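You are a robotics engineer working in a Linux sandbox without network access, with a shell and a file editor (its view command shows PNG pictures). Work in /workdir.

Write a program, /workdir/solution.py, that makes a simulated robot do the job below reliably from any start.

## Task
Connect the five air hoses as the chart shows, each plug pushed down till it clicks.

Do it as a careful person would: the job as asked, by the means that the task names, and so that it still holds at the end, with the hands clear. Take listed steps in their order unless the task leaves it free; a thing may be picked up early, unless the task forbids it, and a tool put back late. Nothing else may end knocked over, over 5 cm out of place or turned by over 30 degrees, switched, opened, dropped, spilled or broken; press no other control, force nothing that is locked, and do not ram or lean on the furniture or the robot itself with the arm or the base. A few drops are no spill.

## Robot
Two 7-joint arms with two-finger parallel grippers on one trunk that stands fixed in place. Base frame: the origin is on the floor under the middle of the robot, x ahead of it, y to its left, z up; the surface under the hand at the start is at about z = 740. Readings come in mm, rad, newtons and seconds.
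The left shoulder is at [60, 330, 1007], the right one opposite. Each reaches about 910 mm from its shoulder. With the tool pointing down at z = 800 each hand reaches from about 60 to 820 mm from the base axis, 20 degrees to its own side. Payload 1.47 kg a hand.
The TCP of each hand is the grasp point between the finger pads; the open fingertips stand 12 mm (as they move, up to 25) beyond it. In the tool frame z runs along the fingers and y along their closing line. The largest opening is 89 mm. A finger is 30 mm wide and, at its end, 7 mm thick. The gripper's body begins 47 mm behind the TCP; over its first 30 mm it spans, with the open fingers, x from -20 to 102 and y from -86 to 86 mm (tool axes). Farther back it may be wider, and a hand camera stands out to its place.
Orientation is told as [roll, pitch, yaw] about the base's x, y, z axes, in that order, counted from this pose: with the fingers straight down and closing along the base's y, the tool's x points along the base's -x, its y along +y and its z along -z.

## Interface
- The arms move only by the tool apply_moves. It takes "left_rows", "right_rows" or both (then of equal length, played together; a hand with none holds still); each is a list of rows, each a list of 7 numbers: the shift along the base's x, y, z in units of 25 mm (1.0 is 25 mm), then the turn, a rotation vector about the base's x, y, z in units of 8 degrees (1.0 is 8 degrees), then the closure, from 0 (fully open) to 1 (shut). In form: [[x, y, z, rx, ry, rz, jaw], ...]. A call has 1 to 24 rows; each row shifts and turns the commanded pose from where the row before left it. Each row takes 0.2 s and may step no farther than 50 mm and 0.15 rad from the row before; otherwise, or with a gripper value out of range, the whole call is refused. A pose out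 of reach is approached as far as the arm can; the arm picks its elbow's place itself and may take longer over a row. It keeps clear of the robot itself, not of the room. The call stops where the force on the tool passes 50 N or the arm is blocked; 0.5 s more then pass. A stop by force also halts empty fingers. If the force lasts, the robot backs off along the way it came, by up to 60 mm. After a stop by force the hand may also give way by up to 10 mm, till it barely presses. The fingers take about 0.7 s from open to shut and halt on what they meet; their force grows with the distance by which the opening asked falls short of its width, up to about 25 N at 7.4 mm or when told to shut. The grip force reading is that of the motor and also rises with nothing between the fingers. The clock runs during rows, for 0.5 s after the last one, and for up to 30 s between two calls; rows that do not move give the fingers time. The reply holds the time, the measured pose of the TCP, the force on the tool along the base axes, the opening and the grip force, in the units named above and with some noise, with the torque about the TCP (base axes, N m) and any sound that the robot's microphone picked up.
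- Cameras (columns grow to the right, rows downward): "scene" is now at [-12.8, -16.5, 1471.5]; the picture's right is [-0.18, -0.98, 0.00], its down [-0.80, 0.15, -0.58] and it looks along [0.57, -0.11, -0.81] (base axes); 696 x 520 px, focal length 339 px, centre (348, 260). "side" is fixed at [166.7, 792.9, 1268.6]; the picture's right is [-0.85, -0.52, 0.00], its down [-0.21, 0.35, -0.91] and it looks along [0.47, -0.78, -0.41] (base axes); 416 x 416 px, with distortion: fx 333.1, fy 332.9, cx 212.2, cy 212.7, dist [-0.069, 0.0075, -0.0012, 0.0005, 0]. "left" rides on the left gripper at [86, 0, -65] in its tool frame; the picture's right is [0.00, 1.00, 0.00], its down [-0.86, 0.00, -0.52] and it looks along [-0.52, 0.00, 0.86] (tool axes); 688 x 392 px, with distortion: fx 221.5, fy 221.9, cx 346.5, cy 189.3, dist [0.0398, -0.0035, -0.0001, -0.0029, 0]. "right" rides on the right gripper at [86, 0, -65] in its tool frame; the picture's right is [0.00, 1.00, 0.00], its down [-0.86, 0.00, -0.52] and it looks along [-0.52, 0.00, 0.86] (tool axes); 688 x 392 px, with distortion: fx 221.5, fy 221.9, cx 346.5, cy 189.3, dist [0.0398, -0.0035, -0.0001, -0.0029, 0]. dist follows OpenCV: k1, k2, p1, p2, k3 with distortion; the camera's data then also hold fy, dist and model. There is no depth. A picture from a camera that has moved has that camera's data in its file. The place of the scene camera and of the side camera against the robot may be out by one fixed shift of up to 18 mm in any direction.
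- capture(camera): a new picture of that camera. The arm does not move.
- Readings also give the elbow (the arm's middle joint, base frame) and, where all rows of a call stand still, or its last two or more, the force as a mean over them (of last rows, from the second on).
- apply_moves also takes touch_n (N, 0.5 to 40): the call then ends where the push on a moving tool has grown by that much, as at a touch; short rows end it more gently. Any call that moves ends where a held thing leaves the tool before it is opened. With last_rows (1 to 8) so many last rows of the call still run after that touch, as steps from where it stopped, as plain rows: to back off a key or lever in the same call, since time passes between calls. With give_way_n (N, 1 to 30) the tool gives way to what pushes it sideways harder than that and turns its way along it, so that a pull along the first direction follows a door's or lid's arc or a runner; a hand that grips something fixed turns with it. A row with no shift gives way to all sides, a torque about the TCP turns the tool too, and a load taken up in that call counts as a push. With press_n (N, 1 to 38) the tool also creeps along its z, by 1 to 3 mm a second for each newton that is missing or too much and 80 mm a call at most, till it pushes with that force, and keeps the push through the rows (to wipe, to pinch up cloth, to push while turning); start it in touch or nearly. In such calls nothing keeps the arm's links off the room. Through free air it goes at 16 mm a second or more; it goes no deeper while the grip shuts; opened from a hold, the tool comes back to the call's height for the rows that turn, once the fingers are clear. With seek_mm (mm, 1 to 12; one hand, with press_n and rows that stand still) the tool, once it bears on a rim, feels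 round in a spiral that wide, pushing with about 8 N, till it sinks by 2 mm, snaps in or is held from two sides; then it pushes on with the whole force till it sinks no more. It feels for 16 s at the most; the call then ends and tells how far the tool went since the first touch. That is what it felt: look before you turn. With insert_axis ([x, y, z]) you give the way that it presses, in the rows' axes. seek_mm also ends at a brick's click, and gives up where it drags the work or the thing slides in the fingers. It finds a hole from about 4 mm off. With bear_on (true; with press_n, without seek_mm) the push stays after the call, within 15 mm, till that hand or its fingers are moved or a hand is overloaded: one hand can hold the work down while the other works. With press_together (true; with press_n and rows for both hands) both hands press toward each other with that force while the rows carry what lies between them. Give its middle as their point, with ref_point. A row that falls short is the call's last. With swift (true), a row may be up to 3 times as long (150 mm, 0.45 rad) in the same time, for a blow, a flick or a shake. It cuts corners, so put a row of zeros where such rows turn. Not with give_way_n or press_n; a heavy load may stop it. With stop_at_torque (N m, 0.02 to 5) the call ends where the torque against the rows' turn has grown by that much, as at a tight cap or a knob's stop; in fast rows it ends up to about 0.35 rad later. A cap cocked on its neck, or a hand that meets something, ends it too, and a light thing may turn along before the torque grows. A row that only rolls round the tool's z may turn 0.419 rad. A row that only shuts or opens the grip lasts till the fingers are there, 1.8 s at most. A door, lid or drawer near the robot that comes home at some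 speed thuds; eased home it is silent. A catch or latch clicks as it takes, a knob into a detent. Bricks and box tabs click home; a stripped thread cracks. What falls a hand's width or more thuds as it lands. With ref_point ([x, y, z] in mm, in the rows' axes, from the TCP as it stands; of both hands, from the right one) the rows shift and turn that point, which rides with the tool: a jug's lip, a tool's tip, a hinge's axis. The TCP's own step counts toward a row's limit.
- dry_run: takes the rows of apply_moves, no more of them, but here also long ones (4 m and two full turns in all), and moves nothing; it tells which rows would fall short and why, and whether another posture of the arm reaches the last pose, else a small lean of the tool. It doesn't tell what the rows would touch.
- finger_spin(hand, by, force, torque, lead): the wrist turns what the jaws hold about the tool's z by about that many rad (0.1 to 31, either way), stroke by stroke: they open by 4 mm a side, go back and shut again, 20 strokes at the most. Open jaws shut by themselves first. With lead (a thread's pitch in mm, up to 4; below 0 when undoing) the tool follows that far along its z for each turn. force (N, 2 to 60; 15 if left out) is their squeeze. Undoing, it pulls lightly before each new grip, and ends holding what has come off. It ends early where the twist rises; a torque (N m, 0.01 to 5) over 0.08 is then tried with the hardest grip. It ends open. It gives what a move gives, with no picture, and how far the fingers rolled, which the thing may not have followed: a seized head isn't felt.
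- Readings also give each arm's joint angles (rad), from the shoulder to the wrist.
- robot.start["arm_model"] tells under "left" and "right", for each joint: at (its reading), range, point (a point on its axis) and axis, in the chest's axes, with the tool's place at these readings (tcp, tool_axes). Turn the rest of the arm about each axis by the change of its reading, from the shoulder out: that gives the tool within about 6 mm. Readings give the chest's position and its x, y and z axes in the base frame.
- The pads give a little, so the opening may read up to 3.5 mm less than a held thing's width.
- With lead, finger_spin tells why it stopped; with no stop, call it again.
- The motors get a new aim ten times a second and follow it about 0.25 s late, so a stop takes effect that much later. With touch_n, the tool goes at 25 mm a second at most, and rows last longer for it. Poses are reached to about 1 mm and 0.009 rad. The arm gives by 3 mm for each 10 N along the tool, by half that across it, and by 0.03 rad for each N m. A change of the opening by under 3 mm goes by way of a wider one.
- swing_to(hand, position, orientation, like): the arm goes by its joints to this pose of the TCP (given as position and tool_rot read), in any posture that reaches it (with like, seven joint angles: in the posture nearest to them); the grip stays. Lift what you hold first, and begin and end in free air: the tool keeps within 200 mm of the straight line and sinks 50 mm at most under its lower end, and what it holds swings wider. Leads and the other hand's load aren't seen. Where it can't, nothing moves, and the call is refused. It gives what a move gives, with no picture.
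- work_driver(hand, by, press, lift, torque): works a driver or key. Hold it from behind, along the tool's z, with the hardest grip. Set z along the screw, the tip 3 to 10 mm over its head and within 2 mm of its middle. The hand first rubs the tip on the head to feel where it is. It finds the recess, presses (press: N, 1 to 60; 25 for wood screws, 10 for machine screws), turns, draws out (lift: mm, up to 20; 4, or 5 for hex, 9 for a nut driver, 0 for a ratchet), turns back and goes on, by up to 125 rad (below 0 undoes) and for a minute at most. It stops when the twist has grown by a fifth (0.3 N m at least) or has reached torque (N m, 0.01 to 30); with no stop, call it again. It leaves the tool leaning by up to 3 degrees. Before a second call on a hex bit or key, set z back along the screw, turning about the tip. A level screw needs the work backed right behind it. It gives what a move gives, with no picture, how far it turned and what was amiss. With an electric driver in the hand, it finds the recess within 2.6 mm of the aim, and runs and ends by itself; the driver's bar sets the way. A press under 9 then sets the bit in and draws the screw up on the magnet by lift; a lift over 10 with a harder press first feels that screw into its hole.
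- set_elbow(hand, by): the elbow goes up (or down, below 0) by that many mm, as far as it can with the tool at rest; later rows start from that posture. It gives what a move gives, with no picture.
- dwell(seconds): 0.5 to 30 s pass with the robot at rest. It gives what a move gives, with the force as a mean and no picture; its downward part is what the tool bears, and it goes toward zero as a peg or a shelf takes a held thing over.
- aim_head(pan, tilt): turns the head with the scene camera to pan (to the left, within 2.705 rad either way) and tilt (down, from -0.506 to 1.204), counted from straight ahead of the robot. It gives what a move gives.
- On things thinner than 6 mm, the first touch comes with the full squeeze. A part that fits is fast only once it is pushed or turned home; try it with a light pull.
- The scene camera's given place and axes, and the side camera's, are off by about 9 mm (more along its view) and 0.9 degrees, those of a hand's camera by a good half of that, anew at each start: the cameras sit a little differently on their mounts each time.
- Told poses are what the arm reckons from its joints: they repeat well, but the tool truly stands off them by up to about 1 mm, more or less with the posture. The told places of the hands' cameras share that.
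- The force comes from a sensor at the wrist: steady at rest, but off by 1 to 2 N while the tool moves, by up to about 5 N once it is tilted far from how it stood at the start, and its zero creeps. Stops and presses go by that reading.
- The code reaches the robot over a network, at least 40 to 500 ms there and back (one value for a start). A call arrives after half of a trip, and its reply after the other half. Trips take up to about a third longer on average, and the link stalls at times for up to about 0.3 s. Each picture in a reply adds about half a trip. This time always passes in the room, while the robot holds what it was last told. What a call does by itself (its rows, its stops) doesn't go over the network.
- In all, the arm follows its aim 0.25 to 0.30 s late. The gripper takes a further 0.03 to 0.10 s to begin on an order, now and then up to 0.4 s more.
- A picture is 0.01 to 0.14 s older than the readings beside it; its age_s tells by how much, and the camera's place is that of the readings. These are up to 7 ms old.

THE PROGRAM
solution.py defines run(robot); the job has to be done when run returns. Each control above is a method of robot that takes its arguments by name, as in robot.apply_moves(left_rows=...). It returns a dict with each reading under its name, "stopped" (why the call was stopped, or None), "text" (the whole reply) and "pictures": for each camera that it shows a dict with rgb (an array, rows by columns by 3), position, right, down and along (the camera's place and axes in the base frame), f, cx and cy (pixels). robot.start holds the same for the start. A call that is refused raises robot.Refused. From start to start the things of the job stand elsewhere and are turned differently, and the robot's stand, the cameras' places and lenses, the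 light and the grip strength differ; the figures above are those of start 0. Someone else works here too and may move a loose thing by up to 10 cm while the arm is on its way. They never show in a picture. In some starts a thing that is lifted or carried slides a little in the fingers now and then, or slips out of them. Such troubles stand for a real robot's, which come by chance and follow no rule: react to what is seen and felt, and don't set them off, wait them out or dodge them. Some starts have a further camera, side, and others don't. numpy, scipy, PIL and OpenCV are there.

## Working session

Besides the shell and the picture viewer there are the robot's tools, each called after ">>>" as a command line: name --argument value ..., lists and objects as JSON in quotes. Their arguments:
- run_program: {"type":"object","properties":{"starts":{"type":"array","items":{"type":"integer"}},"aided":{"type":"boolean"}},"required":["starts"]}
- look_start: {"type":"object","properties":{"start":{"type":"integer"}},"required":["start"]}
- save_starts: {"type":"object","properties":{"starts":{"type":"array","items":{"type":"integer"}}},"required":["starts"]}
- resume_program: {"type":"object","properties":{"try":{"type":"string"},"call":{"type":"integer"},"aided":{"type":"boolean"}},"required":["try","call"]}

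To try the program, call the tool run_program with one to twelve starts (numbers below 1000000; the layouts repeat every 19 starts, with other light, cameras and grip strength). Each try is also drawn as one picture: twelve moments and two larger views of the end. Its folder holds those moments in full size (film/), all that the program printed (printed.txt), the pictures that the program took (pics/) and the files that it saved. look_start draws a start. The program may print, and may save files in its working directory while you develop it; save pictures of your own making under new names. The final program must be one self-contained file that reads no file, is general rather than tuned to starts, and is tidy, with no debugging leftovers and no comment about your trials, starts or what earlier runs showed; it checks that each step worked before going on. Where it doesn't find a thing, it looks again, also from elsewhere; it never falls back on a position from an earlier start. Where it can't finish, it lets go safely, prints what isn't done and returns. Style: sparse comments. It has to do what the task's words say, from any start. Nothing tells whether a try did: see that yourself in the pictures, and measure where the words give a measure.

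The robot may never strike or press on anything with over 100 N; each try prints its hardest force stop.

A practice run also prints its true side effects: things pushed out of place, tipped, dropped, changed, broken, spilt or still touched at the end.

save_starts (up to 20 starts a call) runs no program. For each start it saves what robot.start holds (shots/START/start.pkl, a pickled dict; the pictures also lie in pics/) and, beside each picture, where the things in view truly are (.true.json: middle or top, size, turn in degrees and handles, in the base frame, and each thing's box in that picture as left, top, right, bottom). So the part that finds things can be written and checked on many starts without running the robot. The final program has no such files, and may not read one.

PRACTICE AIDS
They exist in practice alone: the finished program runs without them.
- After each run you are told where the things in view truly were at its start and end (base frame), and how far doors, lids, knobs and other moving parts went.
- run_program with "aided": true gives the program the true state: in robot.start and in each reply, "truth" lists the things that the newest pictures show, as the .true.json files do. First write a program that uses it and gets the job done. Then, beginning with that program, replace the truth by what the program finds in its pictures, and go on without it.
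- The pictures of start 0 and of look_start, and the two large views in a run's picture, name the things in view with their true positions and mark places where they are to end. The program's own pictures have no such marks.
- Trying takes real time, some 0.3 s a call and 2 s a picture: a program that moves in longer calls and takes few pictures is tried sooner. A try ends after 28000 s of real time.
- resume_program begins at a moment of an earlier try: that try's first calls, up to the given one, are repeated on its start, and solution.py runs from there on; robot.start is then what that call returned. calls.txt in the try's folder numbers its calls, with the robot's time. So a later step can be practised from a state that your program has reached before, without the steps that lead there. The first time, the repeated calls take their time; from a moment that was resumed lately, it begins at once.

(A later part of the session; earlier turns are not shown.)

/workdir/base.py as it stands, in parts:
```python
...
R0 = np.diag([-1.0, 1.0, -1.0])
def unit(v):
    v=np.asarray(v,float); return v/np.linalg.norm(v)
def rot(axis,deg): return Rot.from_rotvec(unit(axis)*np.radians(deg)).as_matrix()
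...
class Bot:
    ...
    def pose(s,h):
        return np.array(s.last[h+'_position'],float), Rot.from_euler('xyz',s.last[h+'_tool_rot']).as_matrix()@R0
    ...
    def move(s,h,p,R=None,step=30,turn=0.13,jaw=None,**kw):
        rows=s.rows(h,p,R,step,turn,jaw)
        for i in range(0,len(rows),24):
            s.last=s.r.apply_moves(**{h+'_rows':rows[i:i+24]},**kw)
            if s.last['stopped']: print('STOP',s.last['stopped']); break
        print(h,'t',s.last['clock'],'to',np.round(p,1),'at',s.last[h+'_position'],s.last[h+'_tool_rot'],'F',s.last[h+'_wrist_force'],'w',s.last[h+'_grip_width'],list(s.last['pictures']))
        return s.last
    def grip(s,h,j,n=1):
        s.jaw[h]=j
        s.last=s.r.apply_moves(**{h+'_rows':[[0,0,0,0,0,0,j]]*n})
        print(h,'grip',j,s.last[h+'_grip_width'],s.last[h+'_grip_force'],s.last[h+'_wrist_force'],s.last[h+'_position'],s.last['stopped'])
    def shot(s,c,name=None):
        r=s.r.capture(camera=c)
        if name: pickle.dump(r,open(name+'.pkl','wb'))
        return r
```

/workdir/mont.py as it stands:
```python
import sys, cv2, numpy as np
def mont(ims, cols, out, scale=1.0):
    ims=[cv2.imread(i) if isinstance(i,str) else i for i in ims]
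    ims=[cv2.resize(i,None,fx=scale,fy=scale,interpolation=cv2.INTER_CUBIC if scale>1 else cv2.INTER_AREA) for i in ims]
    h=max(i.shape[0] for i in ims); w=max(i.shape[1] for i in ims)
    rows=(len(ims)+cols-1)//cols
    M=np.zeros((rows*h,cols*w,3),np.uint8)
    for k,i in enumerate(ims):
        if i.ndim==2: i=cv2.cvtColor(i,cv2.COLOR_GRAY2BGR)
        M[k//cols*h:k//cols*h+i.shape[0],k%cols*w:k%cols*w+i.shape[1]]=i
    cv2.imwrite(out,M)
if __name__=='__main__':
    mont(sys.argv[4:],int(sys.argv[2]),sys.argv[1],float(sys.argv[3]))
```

```bash
cd /workdir; ls runs/002_start0 runs/002_start0/*/; head -70 runs/002_start0/printed.txt | cut -c1-300; tail -22 runs/002_start0/calls.txt | cut -c1-250; python3 -c "
import pickle
from mont import *
ims=[pickle.load(open(f'runs/002_start0/{n}.pkl','rb'))['pictures']['right']['rgb'][::-1,::-1,::-1] for n in ['fix0','fix3','fix4','plug']]
mont(ims,2,'v/a.png',1.4)"
```

```text
runs/002_start0:
calls.txt
film
film.png
fix0.pkl
fix1.pkl
fix2.pkl
fix3.pkl
fix4.pkl
gback0.pkl
gback1.pkl
gside0.pkl
gside1.pkl
own0.pkl
own1.pkl
pics
plug.pkl
printed.txt
solution.py

runs/002_start0/film/:
00_0s.png
01_7s.png
02_13s.png
03_18s.png
04_26s.png
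05_32s.png
06_44s.png
07_49s.png
08_55s.png
09_64s.png
10_70s.png
11_72s.png

runs/002_start0/pics/:
000_left.json
000_left.png
000_right.json
000_right.png
000_scene.json
000_scene.png
000_side.json
000_side.png
004_right.json
004_right.png
006_right.json
006_right.png
008_right.json
008_right.png
011_right.json
011_right.png
013_right.json
013_right.png
015_right.json
015_right.png
041_right.json
041_right.png
044_right.json
044_right.png
048_right.json
048_right.png
049_left.json
049_left.png
053_right.json
053_right.png
054_left.json
054_left.png
left t 2.6 to [ 400  300 1000] at [400.3, 300.3, 999.2] [-0.005, 0.0, 0.0] F [-0.1, 0.3, 0.0] w 88.8 []
clock: 2.6
left_position: [400.3, 300.3, 999.2]
left_tool_rot: [-0.005, 0.0, 0.0]
left_wrist_force: [-0.1, 0.3, 0.0]
left_ft_torque: [-0.04, -0.02, -0.01]
left_grip_width: 88.8
left_grip_force: 0.0
left_joint angles: [0.429, -0.482, -0.293, 2.384, -0.138, 1.223, -2.927]
left_elbow: [-16.0, 382.0, 1290.0]
right_position: [387.0, -253.9, 1079.8]
right_tool_rot: [0.0, 0.0, 0.0]
right_wrist_force: [0.1, 0.3, 0.3]
right_ft_torque: [-0.03, -0.01, 0.0]
right_grip_width: 88.8
right_grip_force: 0.1
right_joint angles: [1.304, -0.738, -0.724, 2.147, -0.463, 1.59, -2.426]
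right_elbow: [48.9, -500.9, 1250.1]
left joints allow a turn about the tool's z of: [1.222, -6.283]
chest position: [-0.0, 0.2, 1007.2]
chest axes: [[1.0, 0.0, 0.0], [0.0, 1.0, 0.0], [0.0, 0.0, 1.0]]
head pan, tilt: [-0.182, 0.948] dict_keys(['stopped', 'text', 'clock', 'left_position', 'left_tool_rot', 'left_wrist_force', 'left_ft_torque', 'left_grip_width', 'left_grip_force', 'left_joint angles', 'left_elbow', 'right_position', 'right_tool_rot', 'right_wrist_force', 'right_ft_torque', 'right_g
right t 6.6 to [ 650 -140  880] at [648.7, -139.8, 880.0] [0.002, 0.347, 0.0] F [-0.1, -0.2, 0.2] w 88.8 []
right t 8.2 to [650 -40 880] at [648.9, -138.2, 880.4] [0.002, 0.345, 0.0] F [-0.1, -0.1, 0.3] w 88.8 []
right t 10.7 to [ 650 -240  880] at [650.0, -239.8, 880.6] [0.002, 0.344, 0.001] F [0.0, -0.2, 0.3] w 88.8 []
right t 12.7 to [ 710 -140  900] at [668.0, -207.0, 885.6] [-0.002, 0.351, -0.004] F [0.0, -0.4, 0.3] w 88.8 []
right t 14.3 to [670  60 900] at [666.8, -197.9, 886.1] [-0.002, 0.347, -0.004] F [-0.2, 0.2, 0.4] w 88.8 []
taken dict_keys(['stopped', 'text', 'taken', 'truth', 'pictures']) 26.214497327804565
right t 17.6 to [480 -60 800] at [480.0, -59.7, 799.5] [-0.001, 0.344, 0.0] F [0.0, -0.2, 0.3] w 88.8 []
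right t 21.0 to [ 390 -300  780] at [389.0, -300.0, 780.5] [0.005, -0.003, 0.005] F [0.1, -0.3, 0.2] w 88.8 []
right grip 0 88.8 0.0 [0.1, -0.1, 0.1] [389.4, -299.9, 780.4] None
STOP stopped in row 16 (right hand): the force on the tool changed by as much as was asked; the commanded pose now lies on the row's line, as far along as the tool got
right t 26.1 to [ 390 -300  745] at [390.0, -299.9, 752.2] [0.002, -0.002, 0.004] F [0.4, 0.4, 0.5] w 88.8 []
right t 27.8 to [ 390 -300  780] at [389.4, -300.0, 779.8] [-0.003, 0.005, -0.005] F [-0.1, -0.1, 0.1] w 52.8 []
right grip 0.4 52.8 0.2 [-0.1, -0.1, 0.1] [389.4, -299.9, 779.8] None
STOP stopped in row 11 (right hand): the force on the tool changed by as much as was asked; the commanded pose now lies on the row's line, as far along as the tool got
right t 32.1 to [ 390 -300  745] at [389.8, -299.6, 762.4] [-0.002, 0.002, -0.003] F [0.4, -0.1, 1.1] w 52.8 []
right t 33.8 to [ 390 -300  780] at [389.9, -300.6, 779.5] [-0.002, 0.003, 0.006] F [0.0, -0.2, 0.2] w 36.0 []
right grip 0.6 36.0 0.0 [0.1, -0.3, 0.2] [389.9, -300.5, 779.5] None
STOP stopped in row 11 (right hand): the force on the tool changed by as much as was asked; the commanded pose now lies on the row's line, as far along as the tool got
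right t 37.9 to [ 390 -300  745] at [390.3, -299.9, 764.7] [0.007, 0.002, -0.004] F [0.2, 0.3, 0.6] w 36.0 []
right t 39.6 to [ 390 -300  780] at [389.5, -300.4, 779.9] [-0.003, -0.005, 0.005] F [0.0, -0.2, 0.2] w 18.2 []
right grip 0.8 18.2 0.0 [-0.1, -0.2, 0.3] [389.5, -300.4, 779.9] None
STOP stopped in row 10 (right hand): the force on the tool changed by as much as was asked; the commanded pose now lies on the row's line, as far along as the tool got
right t 43.7 to [ 390 -300  745] at [389.7, -300.2, 765.2] [-0.002, -0.002, 0.003] F [-0.1, 0.0, 0.9] w 18.2 []
right t 44.8 to [ 390 -300  780] at [389.9, -300.5, 780.4] [-0.002, -0.002, -0.002] F [0.0, 0.1, 0.3] w 0.0 []
right grip 1.0 0.0 20.6 [0.2, 0.3, 0.2] [389.7, -300.4, 779.6] None
STOP stopped in row 11 (right hand): the force on the tool changed by as much as was asked; the commanded pose now lies on the row's line, as far along as the tool got
right t 48.9 to [ 390 -300  745] at [390.1, -300.3, 764.2] [0.0, 0.004, 0.003] F [0.2, 0.2, 0.9] w 0.0 []
right t 51.7 to [ 450 -150  900] at [423.9, -213.3, 842.9] [0.262, -0.578, 0.754] F [0.4, 0.0, 0.1] w 0.0 []
left t 55.0 to [450   0 850] at [450.7, -0.1, 849.0] [0.003, 0.0, 0.002] F [0.1, 0.1, 0.3] w 88.8 []
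left grip 0 88.8 0.1 [0.0, 0.1, 0.1] [450.3, 0.3, 849.2] None
left t 58.4 to [450   0 850] at [450.4, -0.6, 850.6] [0.002, 0.0, 0.002] F [0.2, 0.1, -0.1] w 15.5 []
left grip 0.82 15.5 0.0 [0.1, 0.1, 0.0] [450.3, -0.6, 850.5] None
left t 64.5 to [450   0 850] at [449.6, -0.9, 849.8] [-0.007, -0.002, -1.426] F [0.4, 0.0, 0.0] w 15.5 []
left grip 0.82 15.5 0.1 [0.1, 0.0, 0.1] [451.0, -0.2, 849.7] None
left t 69.2 to [450   0 850] at [450.2, -0.1, 850.6] [-0.007, -0.002, -1.426] F [0.1, 0.0, 0.0] w 35.6 []
left grip 0.6 35.6 0.0 [0.2, 0.1, 0.0] [450.2, -0.0, 850.6] None
106.3712899684906
22 37.9 s apply_moves
23 39.6 s apply_moves
24 40.7 s apply_moves
25 43.7 s apply_moves
26 44.8 s apply_moves
27 45.9 s apply_moves
28 48.9 s apply_moves
29 51.7 s apply_moves
30 55.0 s apply_moves
31 56.1 s apply_moves
32 56.5 s capture
33 58.4 s apply_moves
34 59.5 s apply_moves
35 59.9 s capture
36 64.5 s apply_moves
37 66.4 s apply_moves
38 66.8 s capture
39 67.3 s capture
40 69.2 s apply_moves
41 70.3 s apply_moves
42 70.7 s capture
43 71.2 s capture
```

View /workdir/v/a.png

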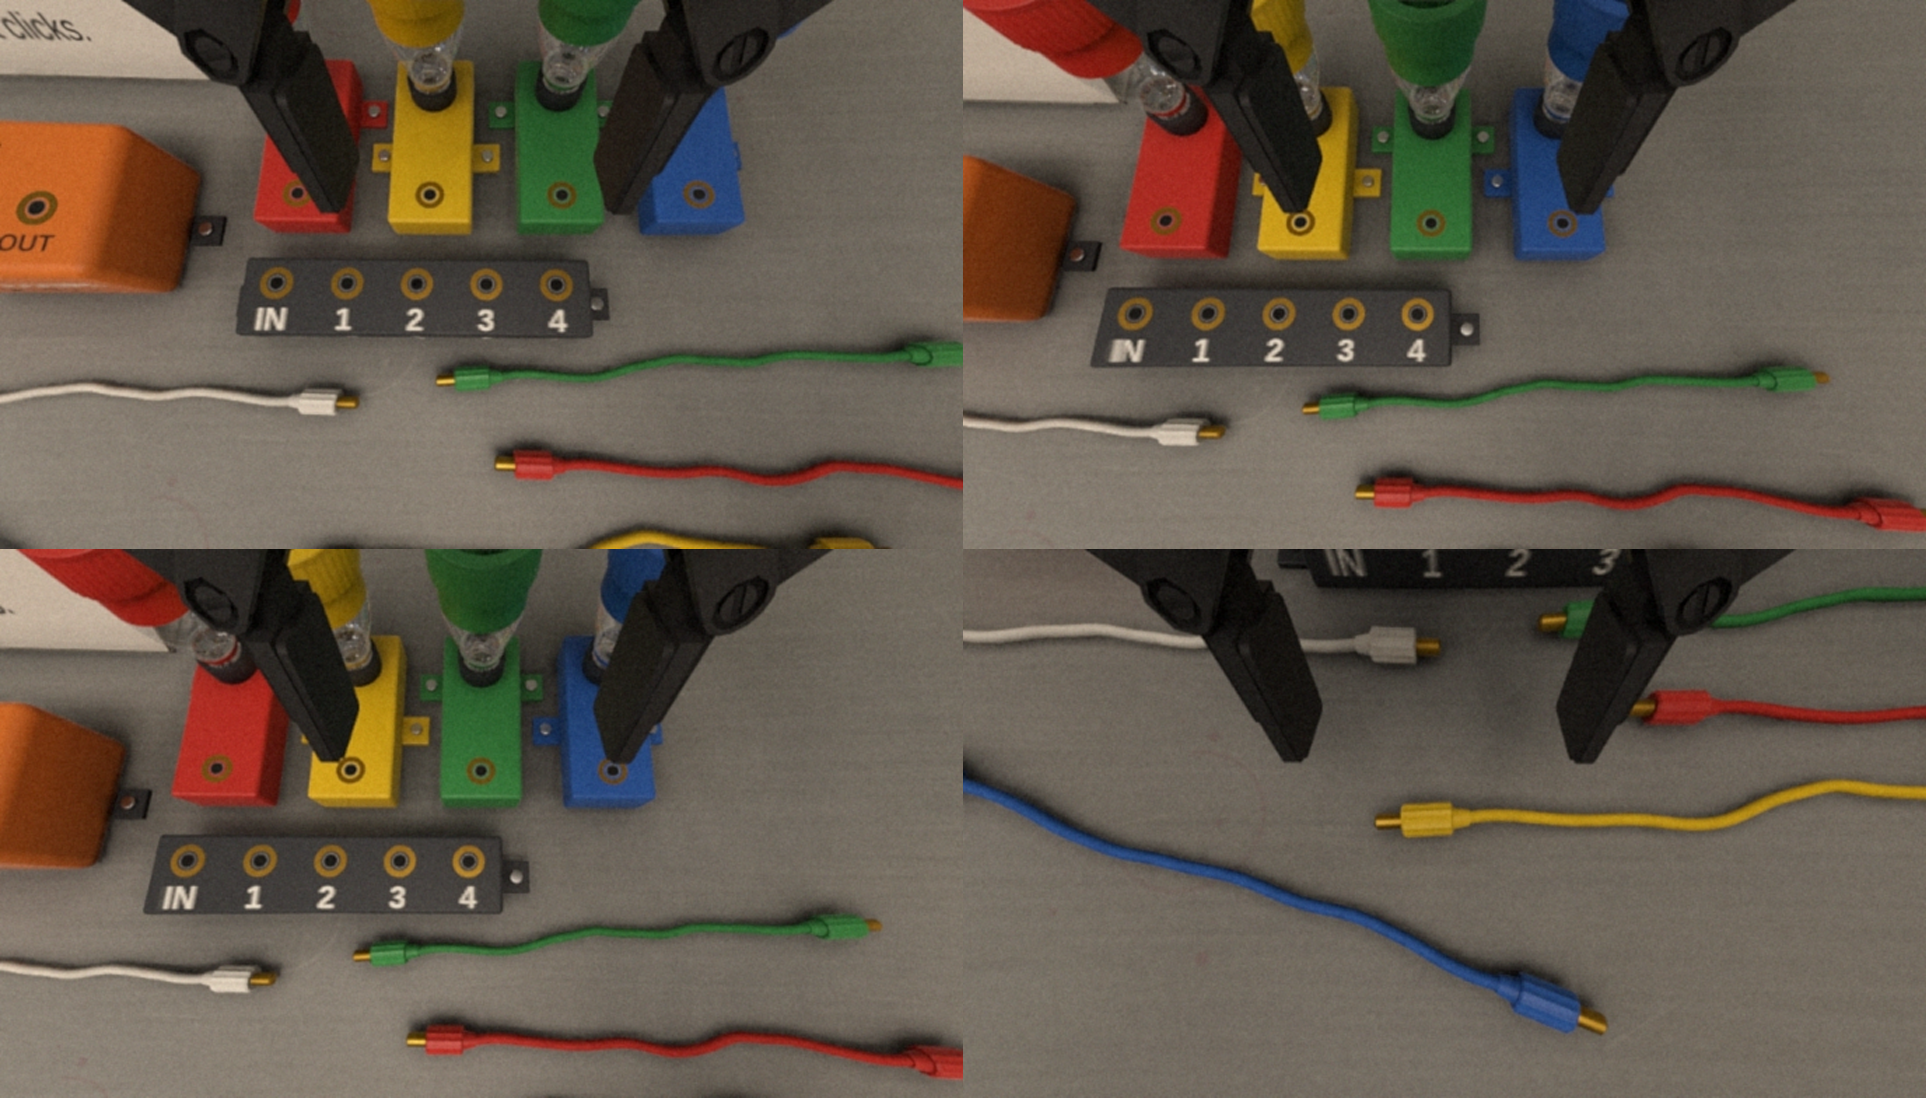

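```bash
cd /workdir; cat > geo.py <<'E'
import numpy as np, cv2, pickle
def K(p): return np.array([[p['f'],0,p['cx']],[0,p.get('fy',p['f']),p['cy']],[0,0,1]])
def axes(p): return np.array([p['right'],p['down'],p['along']]).T
def ray(p,uv):
    n=cv2.undistortPoints(np.array(uv,float).reshape(-1,1,2),K(p),np.array(p.get('dist',np.zeros(5)))).reshape(-1,2)
    d=np.c_[n,np.ones(len(n))]@axes(p).T
    return d/np.linalg.norm(d,axis=1)[:,None]
def proj(p,P):
    c=(np.array(P,float).reshape(-1,3)-p['position'])@axes(p)
    return cv2.projectPoints(c,np.zeros(3),np.zeros(3),K(p),np.array(p.get('dist',np.zeros(5)),float))[0].reshape(-1,2)
def onz(p,uv,z):
    d=ray(p,uv); return p['position']+d*((z-p['position'][2])/d[:,2])[:,None]
def tri(obs):
    A=np.zeros((3,3));b=np.zeros(3)
    for p,uv in obs:
        d=ray(p,uv)[0];M=np.eye(3)-np.outer(d,d);A+=M;b+=M@p['position']
    return np.linalg.solve(A,b)
def L(f,c=None):
    d=pickle.load(open(f,'rb'))['pictures']; return d[c] if c else list(d.values())[0]
E
python3 -c "
from geo import *
from mont import *
np.set_printoptions(precision=1,suppress=True)
a=L('runs/002_start0/fix0.pkl');b=L('runs/002_start0/fix3.pkl');s=L('shots/0/start.pkl','right');c=L('runs/002_start0/plug.pkl')
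f=lambda x,y:(687-((x+.5)/1.4-.5),391-((y+.5)/1.4-.5))
for n,u,v in [('IN',(276,283),(1135,313)),('1',(347,283),(1208,313)),('2',(416,284),(1278,313)),('3',(486,284),(1348,314)),('4',(556,285),(1417,314)),('r',(297,193),(1166,220)),('y',(429,194),(1299,222)),('g',(562,194),(1431,223)),('b',(698,194),(1562,223)),('neck',(558,95),(1433,122))]:
    print(n,tri([(a,f(*u)),(b,f(v[0]-963,v[1]))]))
g=lambda x,y:(290+(x+.5)/4-.5,140+(y-760+.5)/4-.5)
print('blower',tri([(a,f(36,207)),(s,g(898,1205))]),'4',tri([(a,f(556,285)),(s,g(334,1112))]))
for z in (840,860,880):print('cup',onz(s,[g(318,1430),g(266,1430),g(370,1430),g(318,1400),g(318,1460)],z))
print(onz(a,[f(248,260),f(588,262),f(592,337),f(238,334),f(389,220),f(472,220),f(470,62)],770))
print(onz(c,[f(x-963,y-549) for x,y in [(1376,821),(1402,821),(1452,820),(1470,818),(1428,803),(1428,837),(1388,815),(1388,828)]],748))
ims=[L(f'runs/002_start0/{n}.pkl')['rgb'][::-1,::-1,::-1] for n in ['gside1','gback0','gback1','own0']]
mont(ims,2,'v/a.png',1.2)
mont([cv2.imread('shots/3/pics/000_side.png')[10:170,230:390],cv2.imread('shots/6/pics/000_side.png')[40:200,200:360],cv2.imread('shots/7/pics/000_side.png')[0:160,256:416]],3,'v/b.png',3)
"
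```

```text
IN [629.1  -5.3 766.7]
1 [628.8 -52.5 767.8]
2 [628.2 -98.3 768.3]
3 [ 627.6 -144.9  769.6]
4 [ 627.3 -190.9  769.2]
r [697.3  -7.2 758.8]
y [ 694.8 -104.3  763.2]
g [ 694.2 -199.8  763.2]
b [ 693.9 -294.8  762.1]
neck [ 778.2 -201.1  759.8]
blower [666.  110.9 796.7] 4 [ 628.2 -192.7  764.7]
cup [[ 802.9 -199.8  840. ]
 [ 802.8 -230.   840. ]
 [ 802.8 -169.5  840. ]
 [ 774.5 -201.3  840. ]
 [ 832.8 -198.2  840. ]]
cup [[ 769.9 -203.3  860. ]
 [ 769.9 -231.5  860. ]
 [ 769.8 -175.   860. ]
 [ 743.4 -204.7  860. ]
 [ 797.9 -201.8  860. ]]
cup [[ 736.9 -206.8  880. ]
 [ 736.9 -233.1  880. ]
 [ 736.8 -180.5  880. ]
 [ 712.3 -208.1  880. ]
 [ 762.9 -205.4  880. ]]
[[ 643.5   12.3  770. ]
 [ 642.3 -212.5  770. ]
 [ 593.4 -211.6  770. ]
 [ 595.5   11.5  770. ]
 [ 672.   -78.6  770. ]
 [ 672.1 -135.5  770. ]
 [ 797.  -133.3  770. ]]
[[453.5 -28.6 748. ]
 [453.5 -40.9 748. ]
 [454.  -64.4 748. ]
 [455.  -72.9 748. ]
 [462.3 -53.  748. ]
 [445.9 -53.2 748. ]
 [456.4 -34.2 748. ]
 [450.1 -34.4 748. ]]
```

View /workdir/v/a.png

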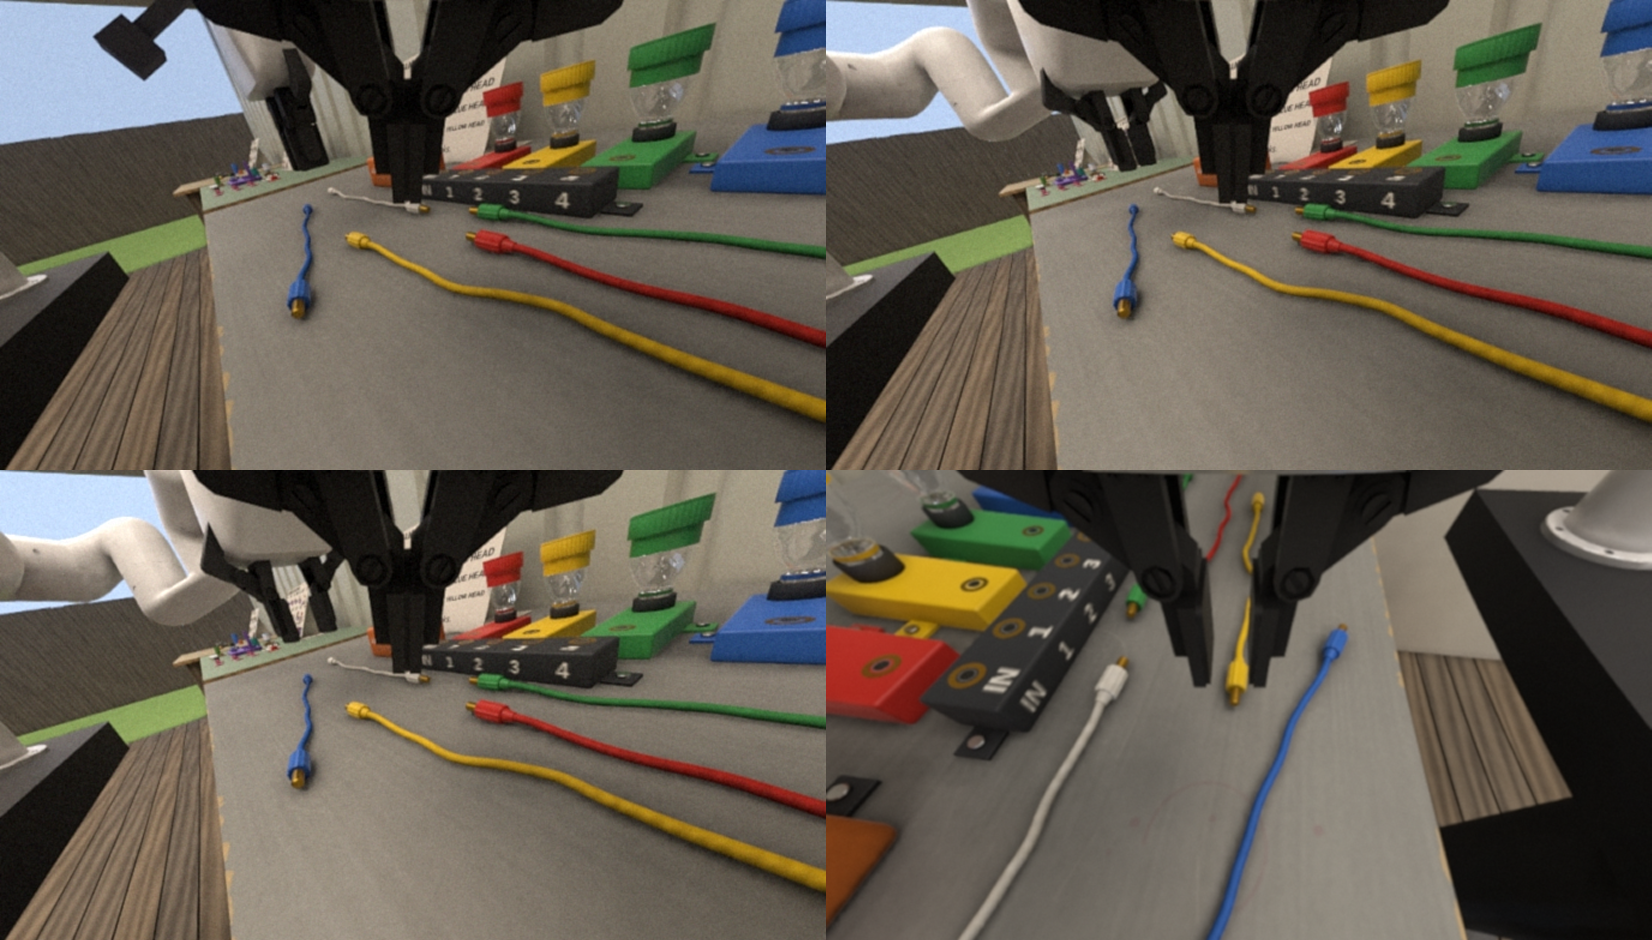

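View /workdir/v/b.png

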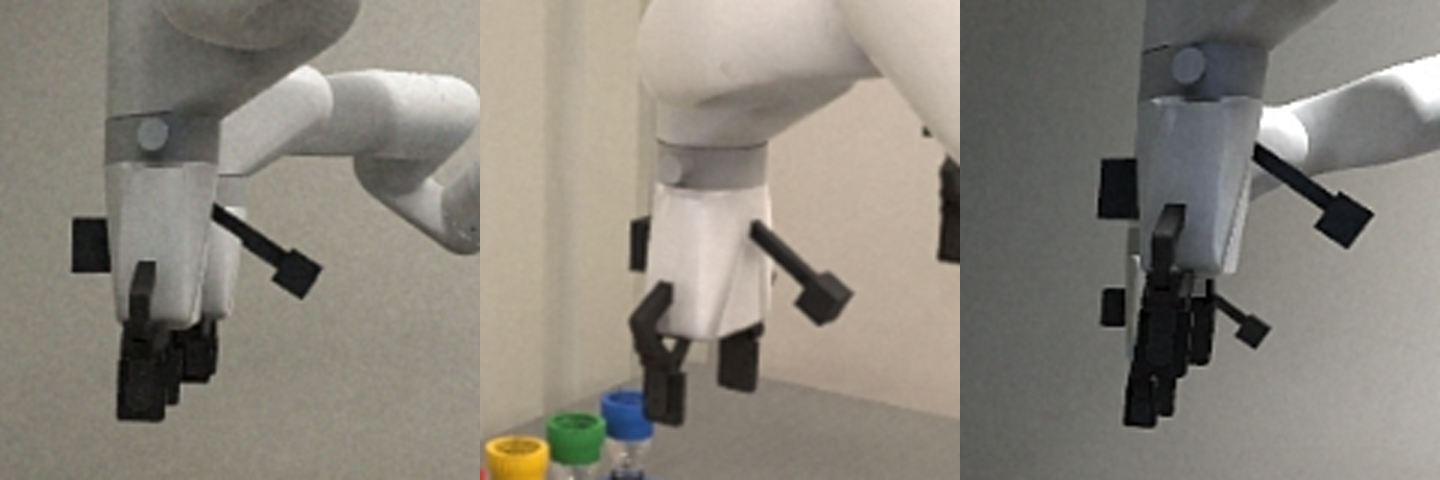

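```bash
cd /workdir; cat >> base.py <<'E'
def frame(z,x):
    z=unit(z); x=unit(x-z*(x@z)); return np.c_[x,np.cross(z,x),z]
def plugs(r,c):
    return [t for t in r['truth'] if t['name']==c+' hose plug'] if isinstance(r['truth'],list) else [t for t in r['truth']['things'] if t['name']==c+' hose plug']
PHI=np.radians(33)
A_T=np.array([np.sin(PHI),0,np.cos(PHI)]); N_T=np.array([np.cos(PHI),0,-np.sin(PHI)])
CORNER=np.array([-15,0,25.])
# plug middle in tool frame
MID_T=N_T*(CORNER@N_T+7)+A_T*20.5
E
cat base.py > solution.py; cat >> solution.py <<'E'
def run(robot):
    b=Bot(robot)
    b.move('left',[470,130,900],rot(Z,-45)@R0)
    c=np.array([566,-135,748.]); a=unit([566-589,-135+445,0])
    R=np.c_[a,Z,np.cross(a,Z)]@np.c_[A_T,N_T,np.cross(A_T,N_T)].T
    p=c-R@MID_T
    b.move('right',p+[0,0,60],R,jaw=0.6); print(b.last['right_joint angles'])
    b.shot('right','a0')
    b.move('right',p+[0,0,8],R)
    b.move('right',p+[0,0,-5],R,step=2,touch_n=2)
    b.move('right',b.pose('right')[0]+[0,0,1],R)
    b.grip('right',1.0); r=b.shot('right','a1'); print(plugs(r,'green')); b.shot('left','a2')
    b.move('right',p+[0,0,70],R)
    R2=np.c_[-Z,-X,np.cross(-Z,-X)]@np.c_[A_T,N_T,np.cross(A_T,N_T)].T
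    S=np.array([694,-199.5,765])
    p2=S+[0,0,22.5]-R2@MID_T
    b.move('right',p2+[-60,0,50],R2); print(b.last['right_joint angles'])
    b.move('right',p2+[0,0,10],R2)
    r=b.shot('right','a3'); print(plugs(r,'green')); b.shot('left','a4')
    b.move('right',p2+[0,0,-14],R2,step=2,touch_n=4); print(b.last['text'])
    r=b.shot('right','a5'); print(plugs(r,'green'))
    b.last=robot.apply_moves(right_rows=[[0,0,0,0,0,0,1]]*3,press_n=25,seek_mm=4,insert_axis=[0,0,-1]); print(b.last['text'],b.last.keys())
    r=b.shot('right','a6'); print(plugs(r,'green'))
    b.grip('right',0.68)
    b.move('right',b.pose('right')[0]-R2[:,2]*60,R2)
    b.move('right',[560,-250,950],R0,jaw=0)
    r=b.shot('right','a7'); print(plugs(r,'green')); b.shot('left','a8')
E
cat > show.py <<'E'
import sys
from geo import *
from mont import *
d=sys.argv[1]; cols=int(sys.argv[2]); sc=float(sys.argv[3])
ims=[]
for n in sys.argv[4:]:
    p=L(f'{d}/{n}.pkl'); i=p['rgb'][:,:,::-1]
    if i.shape[0]==392: i=i[::-1,::-1]
    ims.append(i)
mont(ims,cols,'v/a.png',sc)
E
```

```text
(no output)
```

>>> run_program --starts '[0]' --aided true

```text
start 0: the program ran to its end; ended at 46 s after 23 calls; force stops 0; side effects: none; picture: runs/003_start0/film.png
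truly, at the start (base frame, mm): white air hose middle [556.0, 119.0, 744.0]; white hose plug middle [561.0, 274.0, 748.0], turned 178.0 degrees; white hose plug middle [551.0, -37.0, 748.0], turned 178.0 degrees; green air hose middle [578.0, -290.0, 744.0]; green hose plug middle [566.0, -135.0, 748.0], turned -176.0 degrees; green hose plug middle [589.0, -445.0, 748.0], turned -176.0 degrees; red air hose middle [512.0, -330.0, 744.0]; red hose plug middle [513.0, -175.0, 748.0], turned 180.0 degrees; red hose plug middle [510.0, -486.0, 748.0], turned 180.0 degrees; blue air hose middle [426.0, 40.0, 744.0]; blue hose plug middle [477.0, 187.0, 748.0], turned 161.0 degrees; blue hose plug middle [375.0, -107.0, 748.0], turned 161.0 degrees; yellow air hose middle [463.0, -207.0, 744.0]; yellow hose plug middle [454.0, -52.0, 748.0], turned -176.0 degrees; yellow hose plug middle [472.0, -362.0, 748.0], turned -176.0 degrees
truly, at the end (base frame, mm): white air hose middle [556.0, 119.0, 744.0]; white hose plug middle [561.0, 274.0, 748.0], turned 178.0 degrees; white hose plug middle [551.0, -37.0, 748.0], turned 178.0 degrees; green air hose middle [578.0, -290.0, 744.0]; green hose plug middle [566.0, -135.0, 748.0], turned -176.0 degrees; green hose plug middle [589.0, -445.0, 748.0], turned -176.0 degrees; red air hose middle [512.0, -330.0, 744.0]; red hose plug middle [513.0, -175.0, 748.0], turned 180.0 degrees; red hose plug middle [510.0, -486.0, 748.0], turned 180.0 degrees; blue air hose middle [426.0, 40.0, 744.0]; blue hose plug middle [477.0, 187.0, 748.0], turned 161.0 degrees; blue hose plug middle [375.0, -107.0, 748.0], turned 161.0 degrees; yellow air hose middle [463.0, -207.0, 744.0]; yellow hose plug middle [454.0, -52.0, 748.0],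 turned -176.0 degrees; yellow hose plug middle [472.0, -362.0, 748.0], turned -176.0 degrees
eft_tool_rot: [0.002, 0.001, -0.784]
left_wrist_force: [0.0, 0.0, 0.0]
left_mean force: [0.12, 0.08, 0.06]
left_ft_torque: [-0.02, 0.0, -0.02]
left_grip_width: 88.8
left_grip_force: 0.1
left_joint angles: [2.168, -0.466, -1.606, 2.173, -0.555, 1.028, -3.056]
left_elbow: [178.1, 411.1, 1268.1]
right_position: [659.0, -196.3, 785.3]
right_tool_rot: [-0.017, -0.595, 0.005]
right_wrist_force: [-2.7, -0.8, 1.6]
right_mean force: [-2.58, -0.95, 9.69]
right_ft_torque: [0.02, 0.1, 0.03]
right_grip_width: 0.0
right_grip_force: 20.1
right_joint angles: [2.618, -0.742, -2.354, 1.965, -1.714, 0.489, -1.625]
right_elbow: [274.0, -410.9, 1198.0]
right joints allow a turn about the tool's z of: [4.887, -1.396]
the right tool went since the first touch: [-15.4, 3.0, -9.2]
chest position: [-0.0, 0.2, 1007.2]
chest axes: [[1.0, 0.0, 0.0001], [0.0, 1.0, 0.0], [-0.0001, 0.0, 1.0]]
head pan, tilt: [-0.182, 0.948]
stopped in row 3 (right hand): it sank and bears again, or is held from two sides; the commanded pose is now the measured one dict_keys(['stopped', 'text', 'clock', 'left_position', 'left_tool_rot', 'left_wrist_force', 'left_mean force', 'left_ft_torque', 'left_grip_width', 'left_grip_force', 'left_joint angles', 'left_elbow', 'right_position', 'right_tool_rot', 'right_wrist_force', 'right_mean force', 'right_ft_torque', 'right_grip_width', 'right_grip_force', 'right_joint angles', 'right_elbow', "right joints allow a turn about the tool's z of", 'the right tool went since the first touch', 'chest position', 'chest axes', 'head pan, tilt', 'stopped in row 3 (right hand)', 'truth', 'pictures'])
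[{'name': 'green hose plug', 'centre': [566.0, -135.0, 748.0], 'size': [16.0, 16.0, 45.0], 'yaw': -176.0, 'tilt': 90, 'foot_top_z': [740.0, 756.0]}, {'name': 'green hose plug', 'centre': [589.0, -445.0, 748.0], 'size': [16.0, 16.0, 45.0], 'yaw': -176.0, 'tilt': 90, 'foot_top_z': [740.0, 756.0]}]
right grip 0.68 28.1 0.0 [-1.0, -1.0, 1.5] [659.0, -196.5, 786.0] None
right t 42.5 to [ 626.3 -196.5  836.3] at [628.5, -195.9, 835.9] [0.0, -0.58, -0.005] F [0.4, 0.0, -0.2] w 28.1 []
right t 44.4 to [ 560 -250  950] at [560.0, -250.2, 950.3] [0.007, -0.005, 0.002] F [0.0, -0.6, 0.2] w 88.8 []
[{'name': 'green hose plug', 'centre': [566.0, -135.0, 748.0], 'size': [16.0, 16.0, 45.0], 'yaw': -176.0, 'tilt': 90, 'foot_top_z': [740.0, 756.0]}, {'name': 'green hose plug', 'centre': [589.0, -445.0, 748.0], 'size': [16.0, 16.0, 45.0], 'yaw': -176.0, 'tilt': 90, 'foot_top_z': [740.0, 756.0]}]
```

```bash
cd /workdir; d=$(ls -d runs/* | tail -1); grep -v -E "^(left_|chest|head|right_elbow)" $d/printed.txt | cut -c1-420 | head -32; python3 show.py $d 3 0.95 a0 a1 a2 a3 a4 a5 a6 a7 a8
```

```text
left t 2.6 to [470 130 900] at [469.6, 128.7, 900.4] [0.002, 0.002, -0.789] F [0.0, -0.5, -0.1] w 88.8 []
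right t 6.4 to [ 567.5 -155.4  827.2] at [567.6, -154.6, 827.2] [-0.012, 0.998, -1.504] F [0.1, -0.1, 0.1] w 35.6 []
[2.213, -0.944, -2.068, 2.002, 0.295, 0.737, -1.916]
right t 8.2 to [ 567.5 -155.4  775.2] at [569.2, -155.0, 784.3] [0.047, 0.998, -1.463] F [-4.1, -2.5, 19.0] w 35.6 []
STOP stopped in row 3 (right hand): the force on the tool changed by as much as was asked; the commanded pose now lies on the row's line, as far along as the tool got
right t 9.6 to [ 567.5 -155.4  762.2] at [568.5, -155.0, 784.5] [0.03, 0.997, -1.478] F [-2.4, -1.2, 3.7] w 35.3 []
right t 10.7 to [ 568.5 -155.   785.5] at [568.5, -155.2, 785.6] [-0.023, 0.995, -1.513] F [0.4, -0.6, 2.6] w 35.6 []
right grip 1.0 0.0 20.1 [-0.2, -0.1, 0.0] [567.6, -155.2, 785.1] None
[{'name': 'green hose plug', 'centre': [566.0, -135.0, 748.0], 'size': [16.0, 16.0, 45.0], 'yaw': -176.0, 'tilt': 90, 'foot_top_z': [740.0, 756.0]}, {'name': 'green hose plug', 'centre': [589.0, -445.0, 748.0], 'size': [16.0, 16.0, 45.0], 'yaw': -176.0, 'tilt': 90, 'foot_top_z': [740.0, 756.0]}]
right t 14.7 to [ 567.5 -155.4  837.2] at [567.6, -155.8, 836.9] [-0.005, 0.988, -1.503] F [0.0, -0.1, 0.0] w 0.0 []
right t 18.8 to [ 614.8 -199.5  858. ] at [616.2, -198.6, 858.1] [-0.007, -0.574, 0.007] F [0.3, -0.4, -0.1] w 0.0 []
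[2.709, -0.349, -2.51, 2.18, -1.258, 0.281, -1.869]
right t 20.3 to [ 674.8 -199.5  818. ] at [675.0, -199.6, 817.9] [0.0, -0.578, 0.0] F [0.1, 0.3, 0.2] w 0.0 []
[{'name': 'green hose plug', 'centre': [566.0, -135.0, 748.0], 'size': [16.0, 16.0, 45.0], 'yaw': -176.0, 'tilt': 90, 'foot_top_z': [740.0, 756.0]}, {'name': 'green hose plug', 'centre': [589.0, -445.0, 748.0], 'size': [16.0, 16.0, 45.0], 'yaw': -176.0, 'tilt': 90, 'foot_top_z': [740.0, 756.0]}]
right t 24.8 to [ 674.8 -199.5  794. ] at [674.5, -199.2, 794.6] [0.002, -0.578, 0.0] F [0.6, 0.2, 1.4] w 0.0 []
clock: 24.8
right_position: [674.5, -199.2, 794.6]
right_tool_rot: [0.002, -0.578, 0.0]
right_wrist_force: [0.6, 0.2, 1.4]
right_ft_torque: [0.03, 0.01, 0.01]
right_grip_width: 0.0
right_grip_force: 20.7
right_joint angles: [2.644, -0.738, -2.395, 1.916, -1.592, 0.449, -1.74]
right joints allow a turn about the tool's z of: [4.712, -1.222]
[{'name': 'green hose plug', 'centre': [566.0, -135.0, 748.0], 'size': [16.0, 16.0, 45.0], 'yaw': -176.0, 'tilt': 90, 'foot_top_z': [740.0, 756.0]}, {'name': 'green hose plug', 'centre': [589.0, -445.0, 748.0], 'size': [16.0, 16.0, 45.0], 'yaw': -176.0, 'tilt': 90, 'foot_top_z': [740.0, 756.0]}]
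clock: 38.5
right_position: [659.0, -196.3, 785.3]
right_tool_rot: [-0.017, -0.595, 0.005]
right_wrist_force: [-2.7, -0.8, 1.6]
right_mean force: [-2.58, -0.95, 9.69]
right_ft_torque: [0.02, 0.1, 0.03]
right_grip_width: 0.0
```

View /workdir/v/a.png

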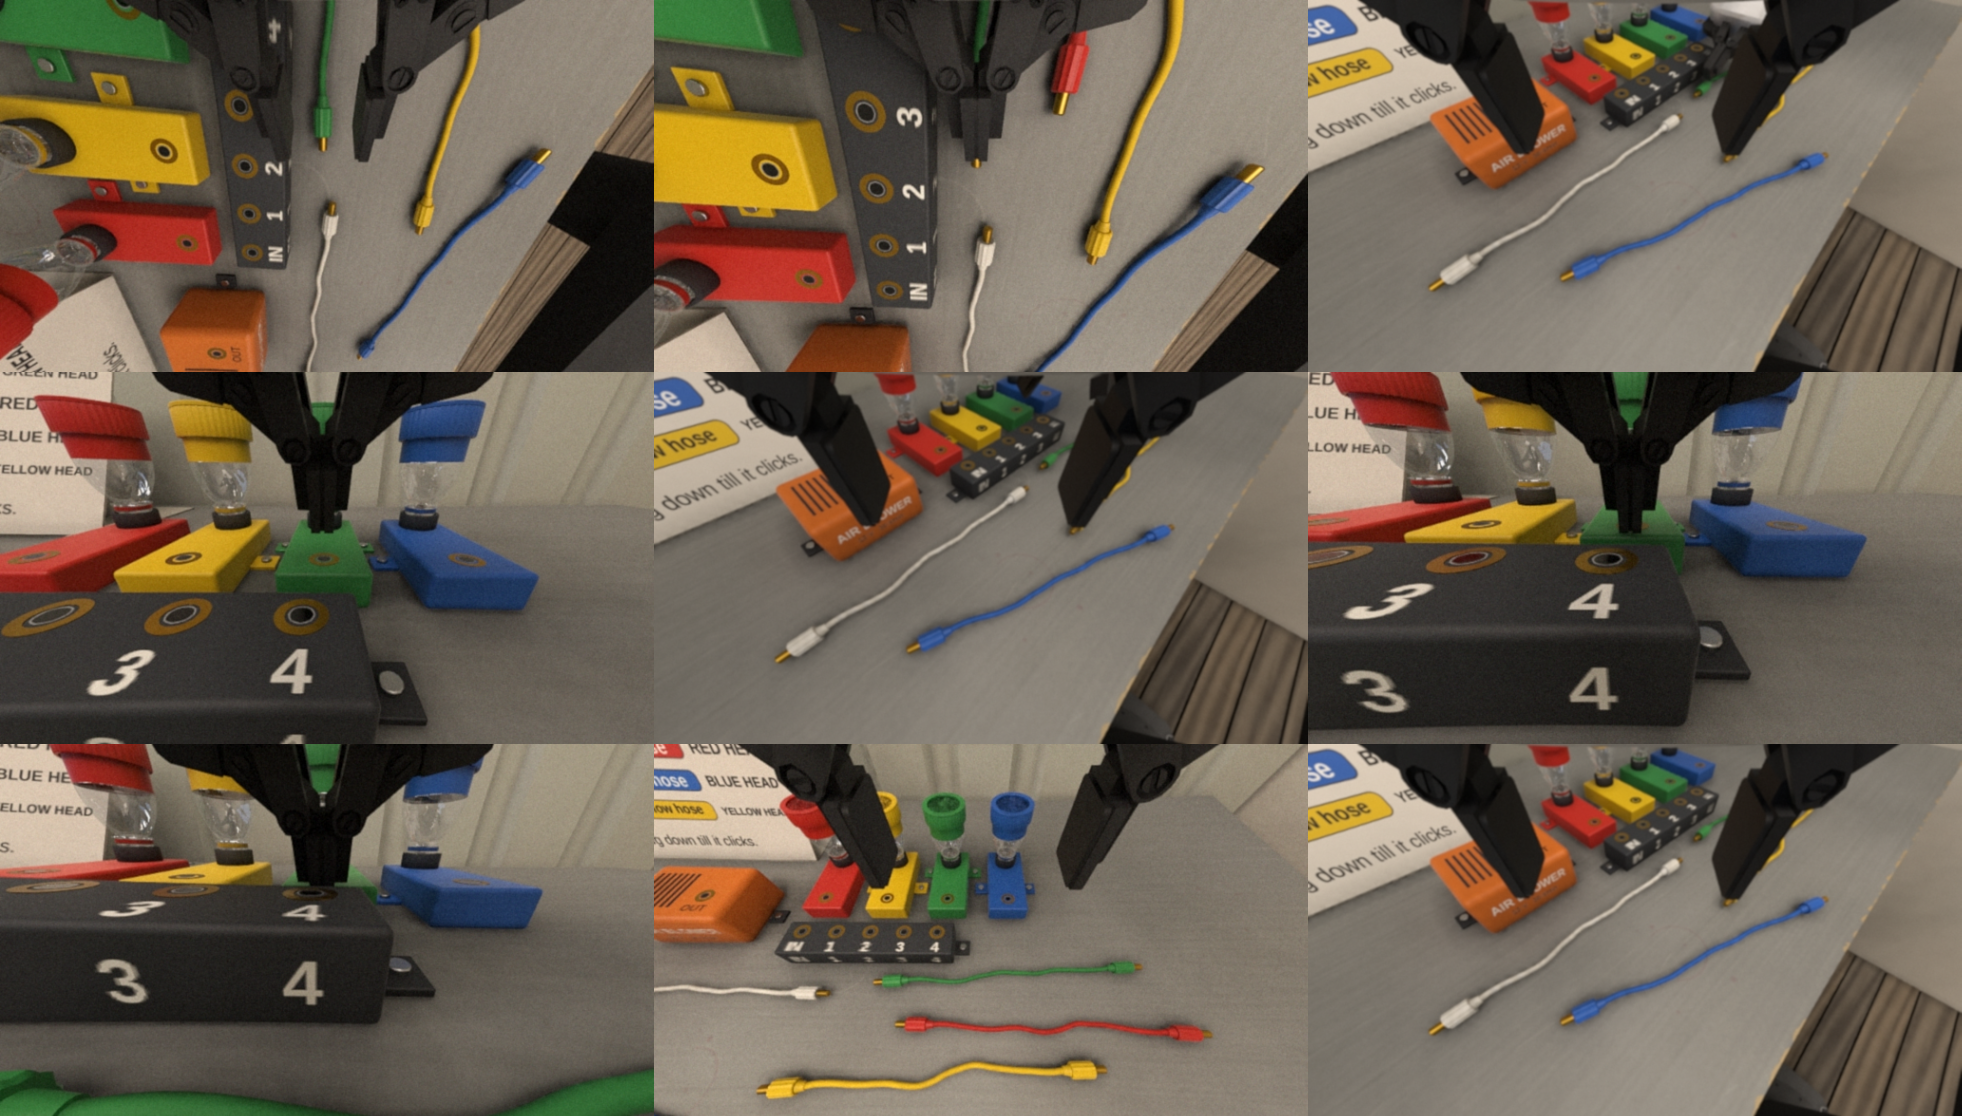

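```bash
cd /workdir; cat >> base.py <<'E'
def pp(r,c): print('   TRUTH',[(t['centre'],t.get('yaw'),t.get('tilt')) for t in plugs(r,c)])
def tx(r): print('   TXT',[l for l in r['text'].split('\n') if not l.startswith(('left_','chest','head','right_elbow','right_joint','right joints','clock'))])
E
cat base.py > solution.py; cat >> solution.py <<'E'
def run(robot):
    b=Bot(robot)
    b.move('left',[560,120,900],rot(Z,-60)@rot(Y,-10)@R0)
    c=np.array([454,-52,748.]); a=unit([454-472,-52+362,0])
    R=np.c_[a,Z,np.cross(a,Z)]@np.c_[A_T,N_T,np.cross(A_T,N_T)].T
    p=c-R@MID_T
    b.move('right',p+[0,0,60],R,jaw=0.65); print(b.last['right_joint angles'])
    b.move('right',p+[0,0,8],R)
    b.move('right',p+[0,0,-5],R,step=2,touch_n=2)
    b.move('right',b.pose('right')[0]+[0,0,1],R)
    b.shot('right','a0')
    b.grip('right',1.0); r=b.shot('right','a1'); pp(r,'yellow')
    b.move('right',p+[0,0,70],R)
    R2=np.c_[-Z,-X,np.cross(-Z,-X)]@np.c_[A_T,N_T,np.cross(A_T,N_T)].T
    S=np.array([694.5,-104,765])
    p2=S+[0,0,22.5]-R2@MID_T
    b.move('right',p2+[-120,0,50],R2); print(b.last['right_joint angles']); b.shot('left','a2')
    b.move('right',p2+[0,0,10],R2)
    r=b.shot('right','a3'); pp(r,'yellow'); b.shot('left','a4')
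    b.move('right',p2+[0,0,-14],R2,step=2,touch_n=4); tx(b.last)
    r=b.shot('right','a5'); pp(r,'yellow')
    b.last=robot.apply_moves(right_rows=[[0,0,0,0,0,0,1]]*3,press_n=25,seek_mm=4,insert_axis=[0,0,-1]); tx(b.last)
    r=b.shot('right','a6'); pp(r,'yellow')
    b.grip('right',0.68)
    b.move('right',b.pose('right')[0]-R2[:,2]*60,R2)
    b.move('right',[560,-200,950],R0,jaw=0)
    r=b.shot('right','a7'); pp(r,'yellow'); b.shot('left','a8')
E
```

```text
(no output)
```

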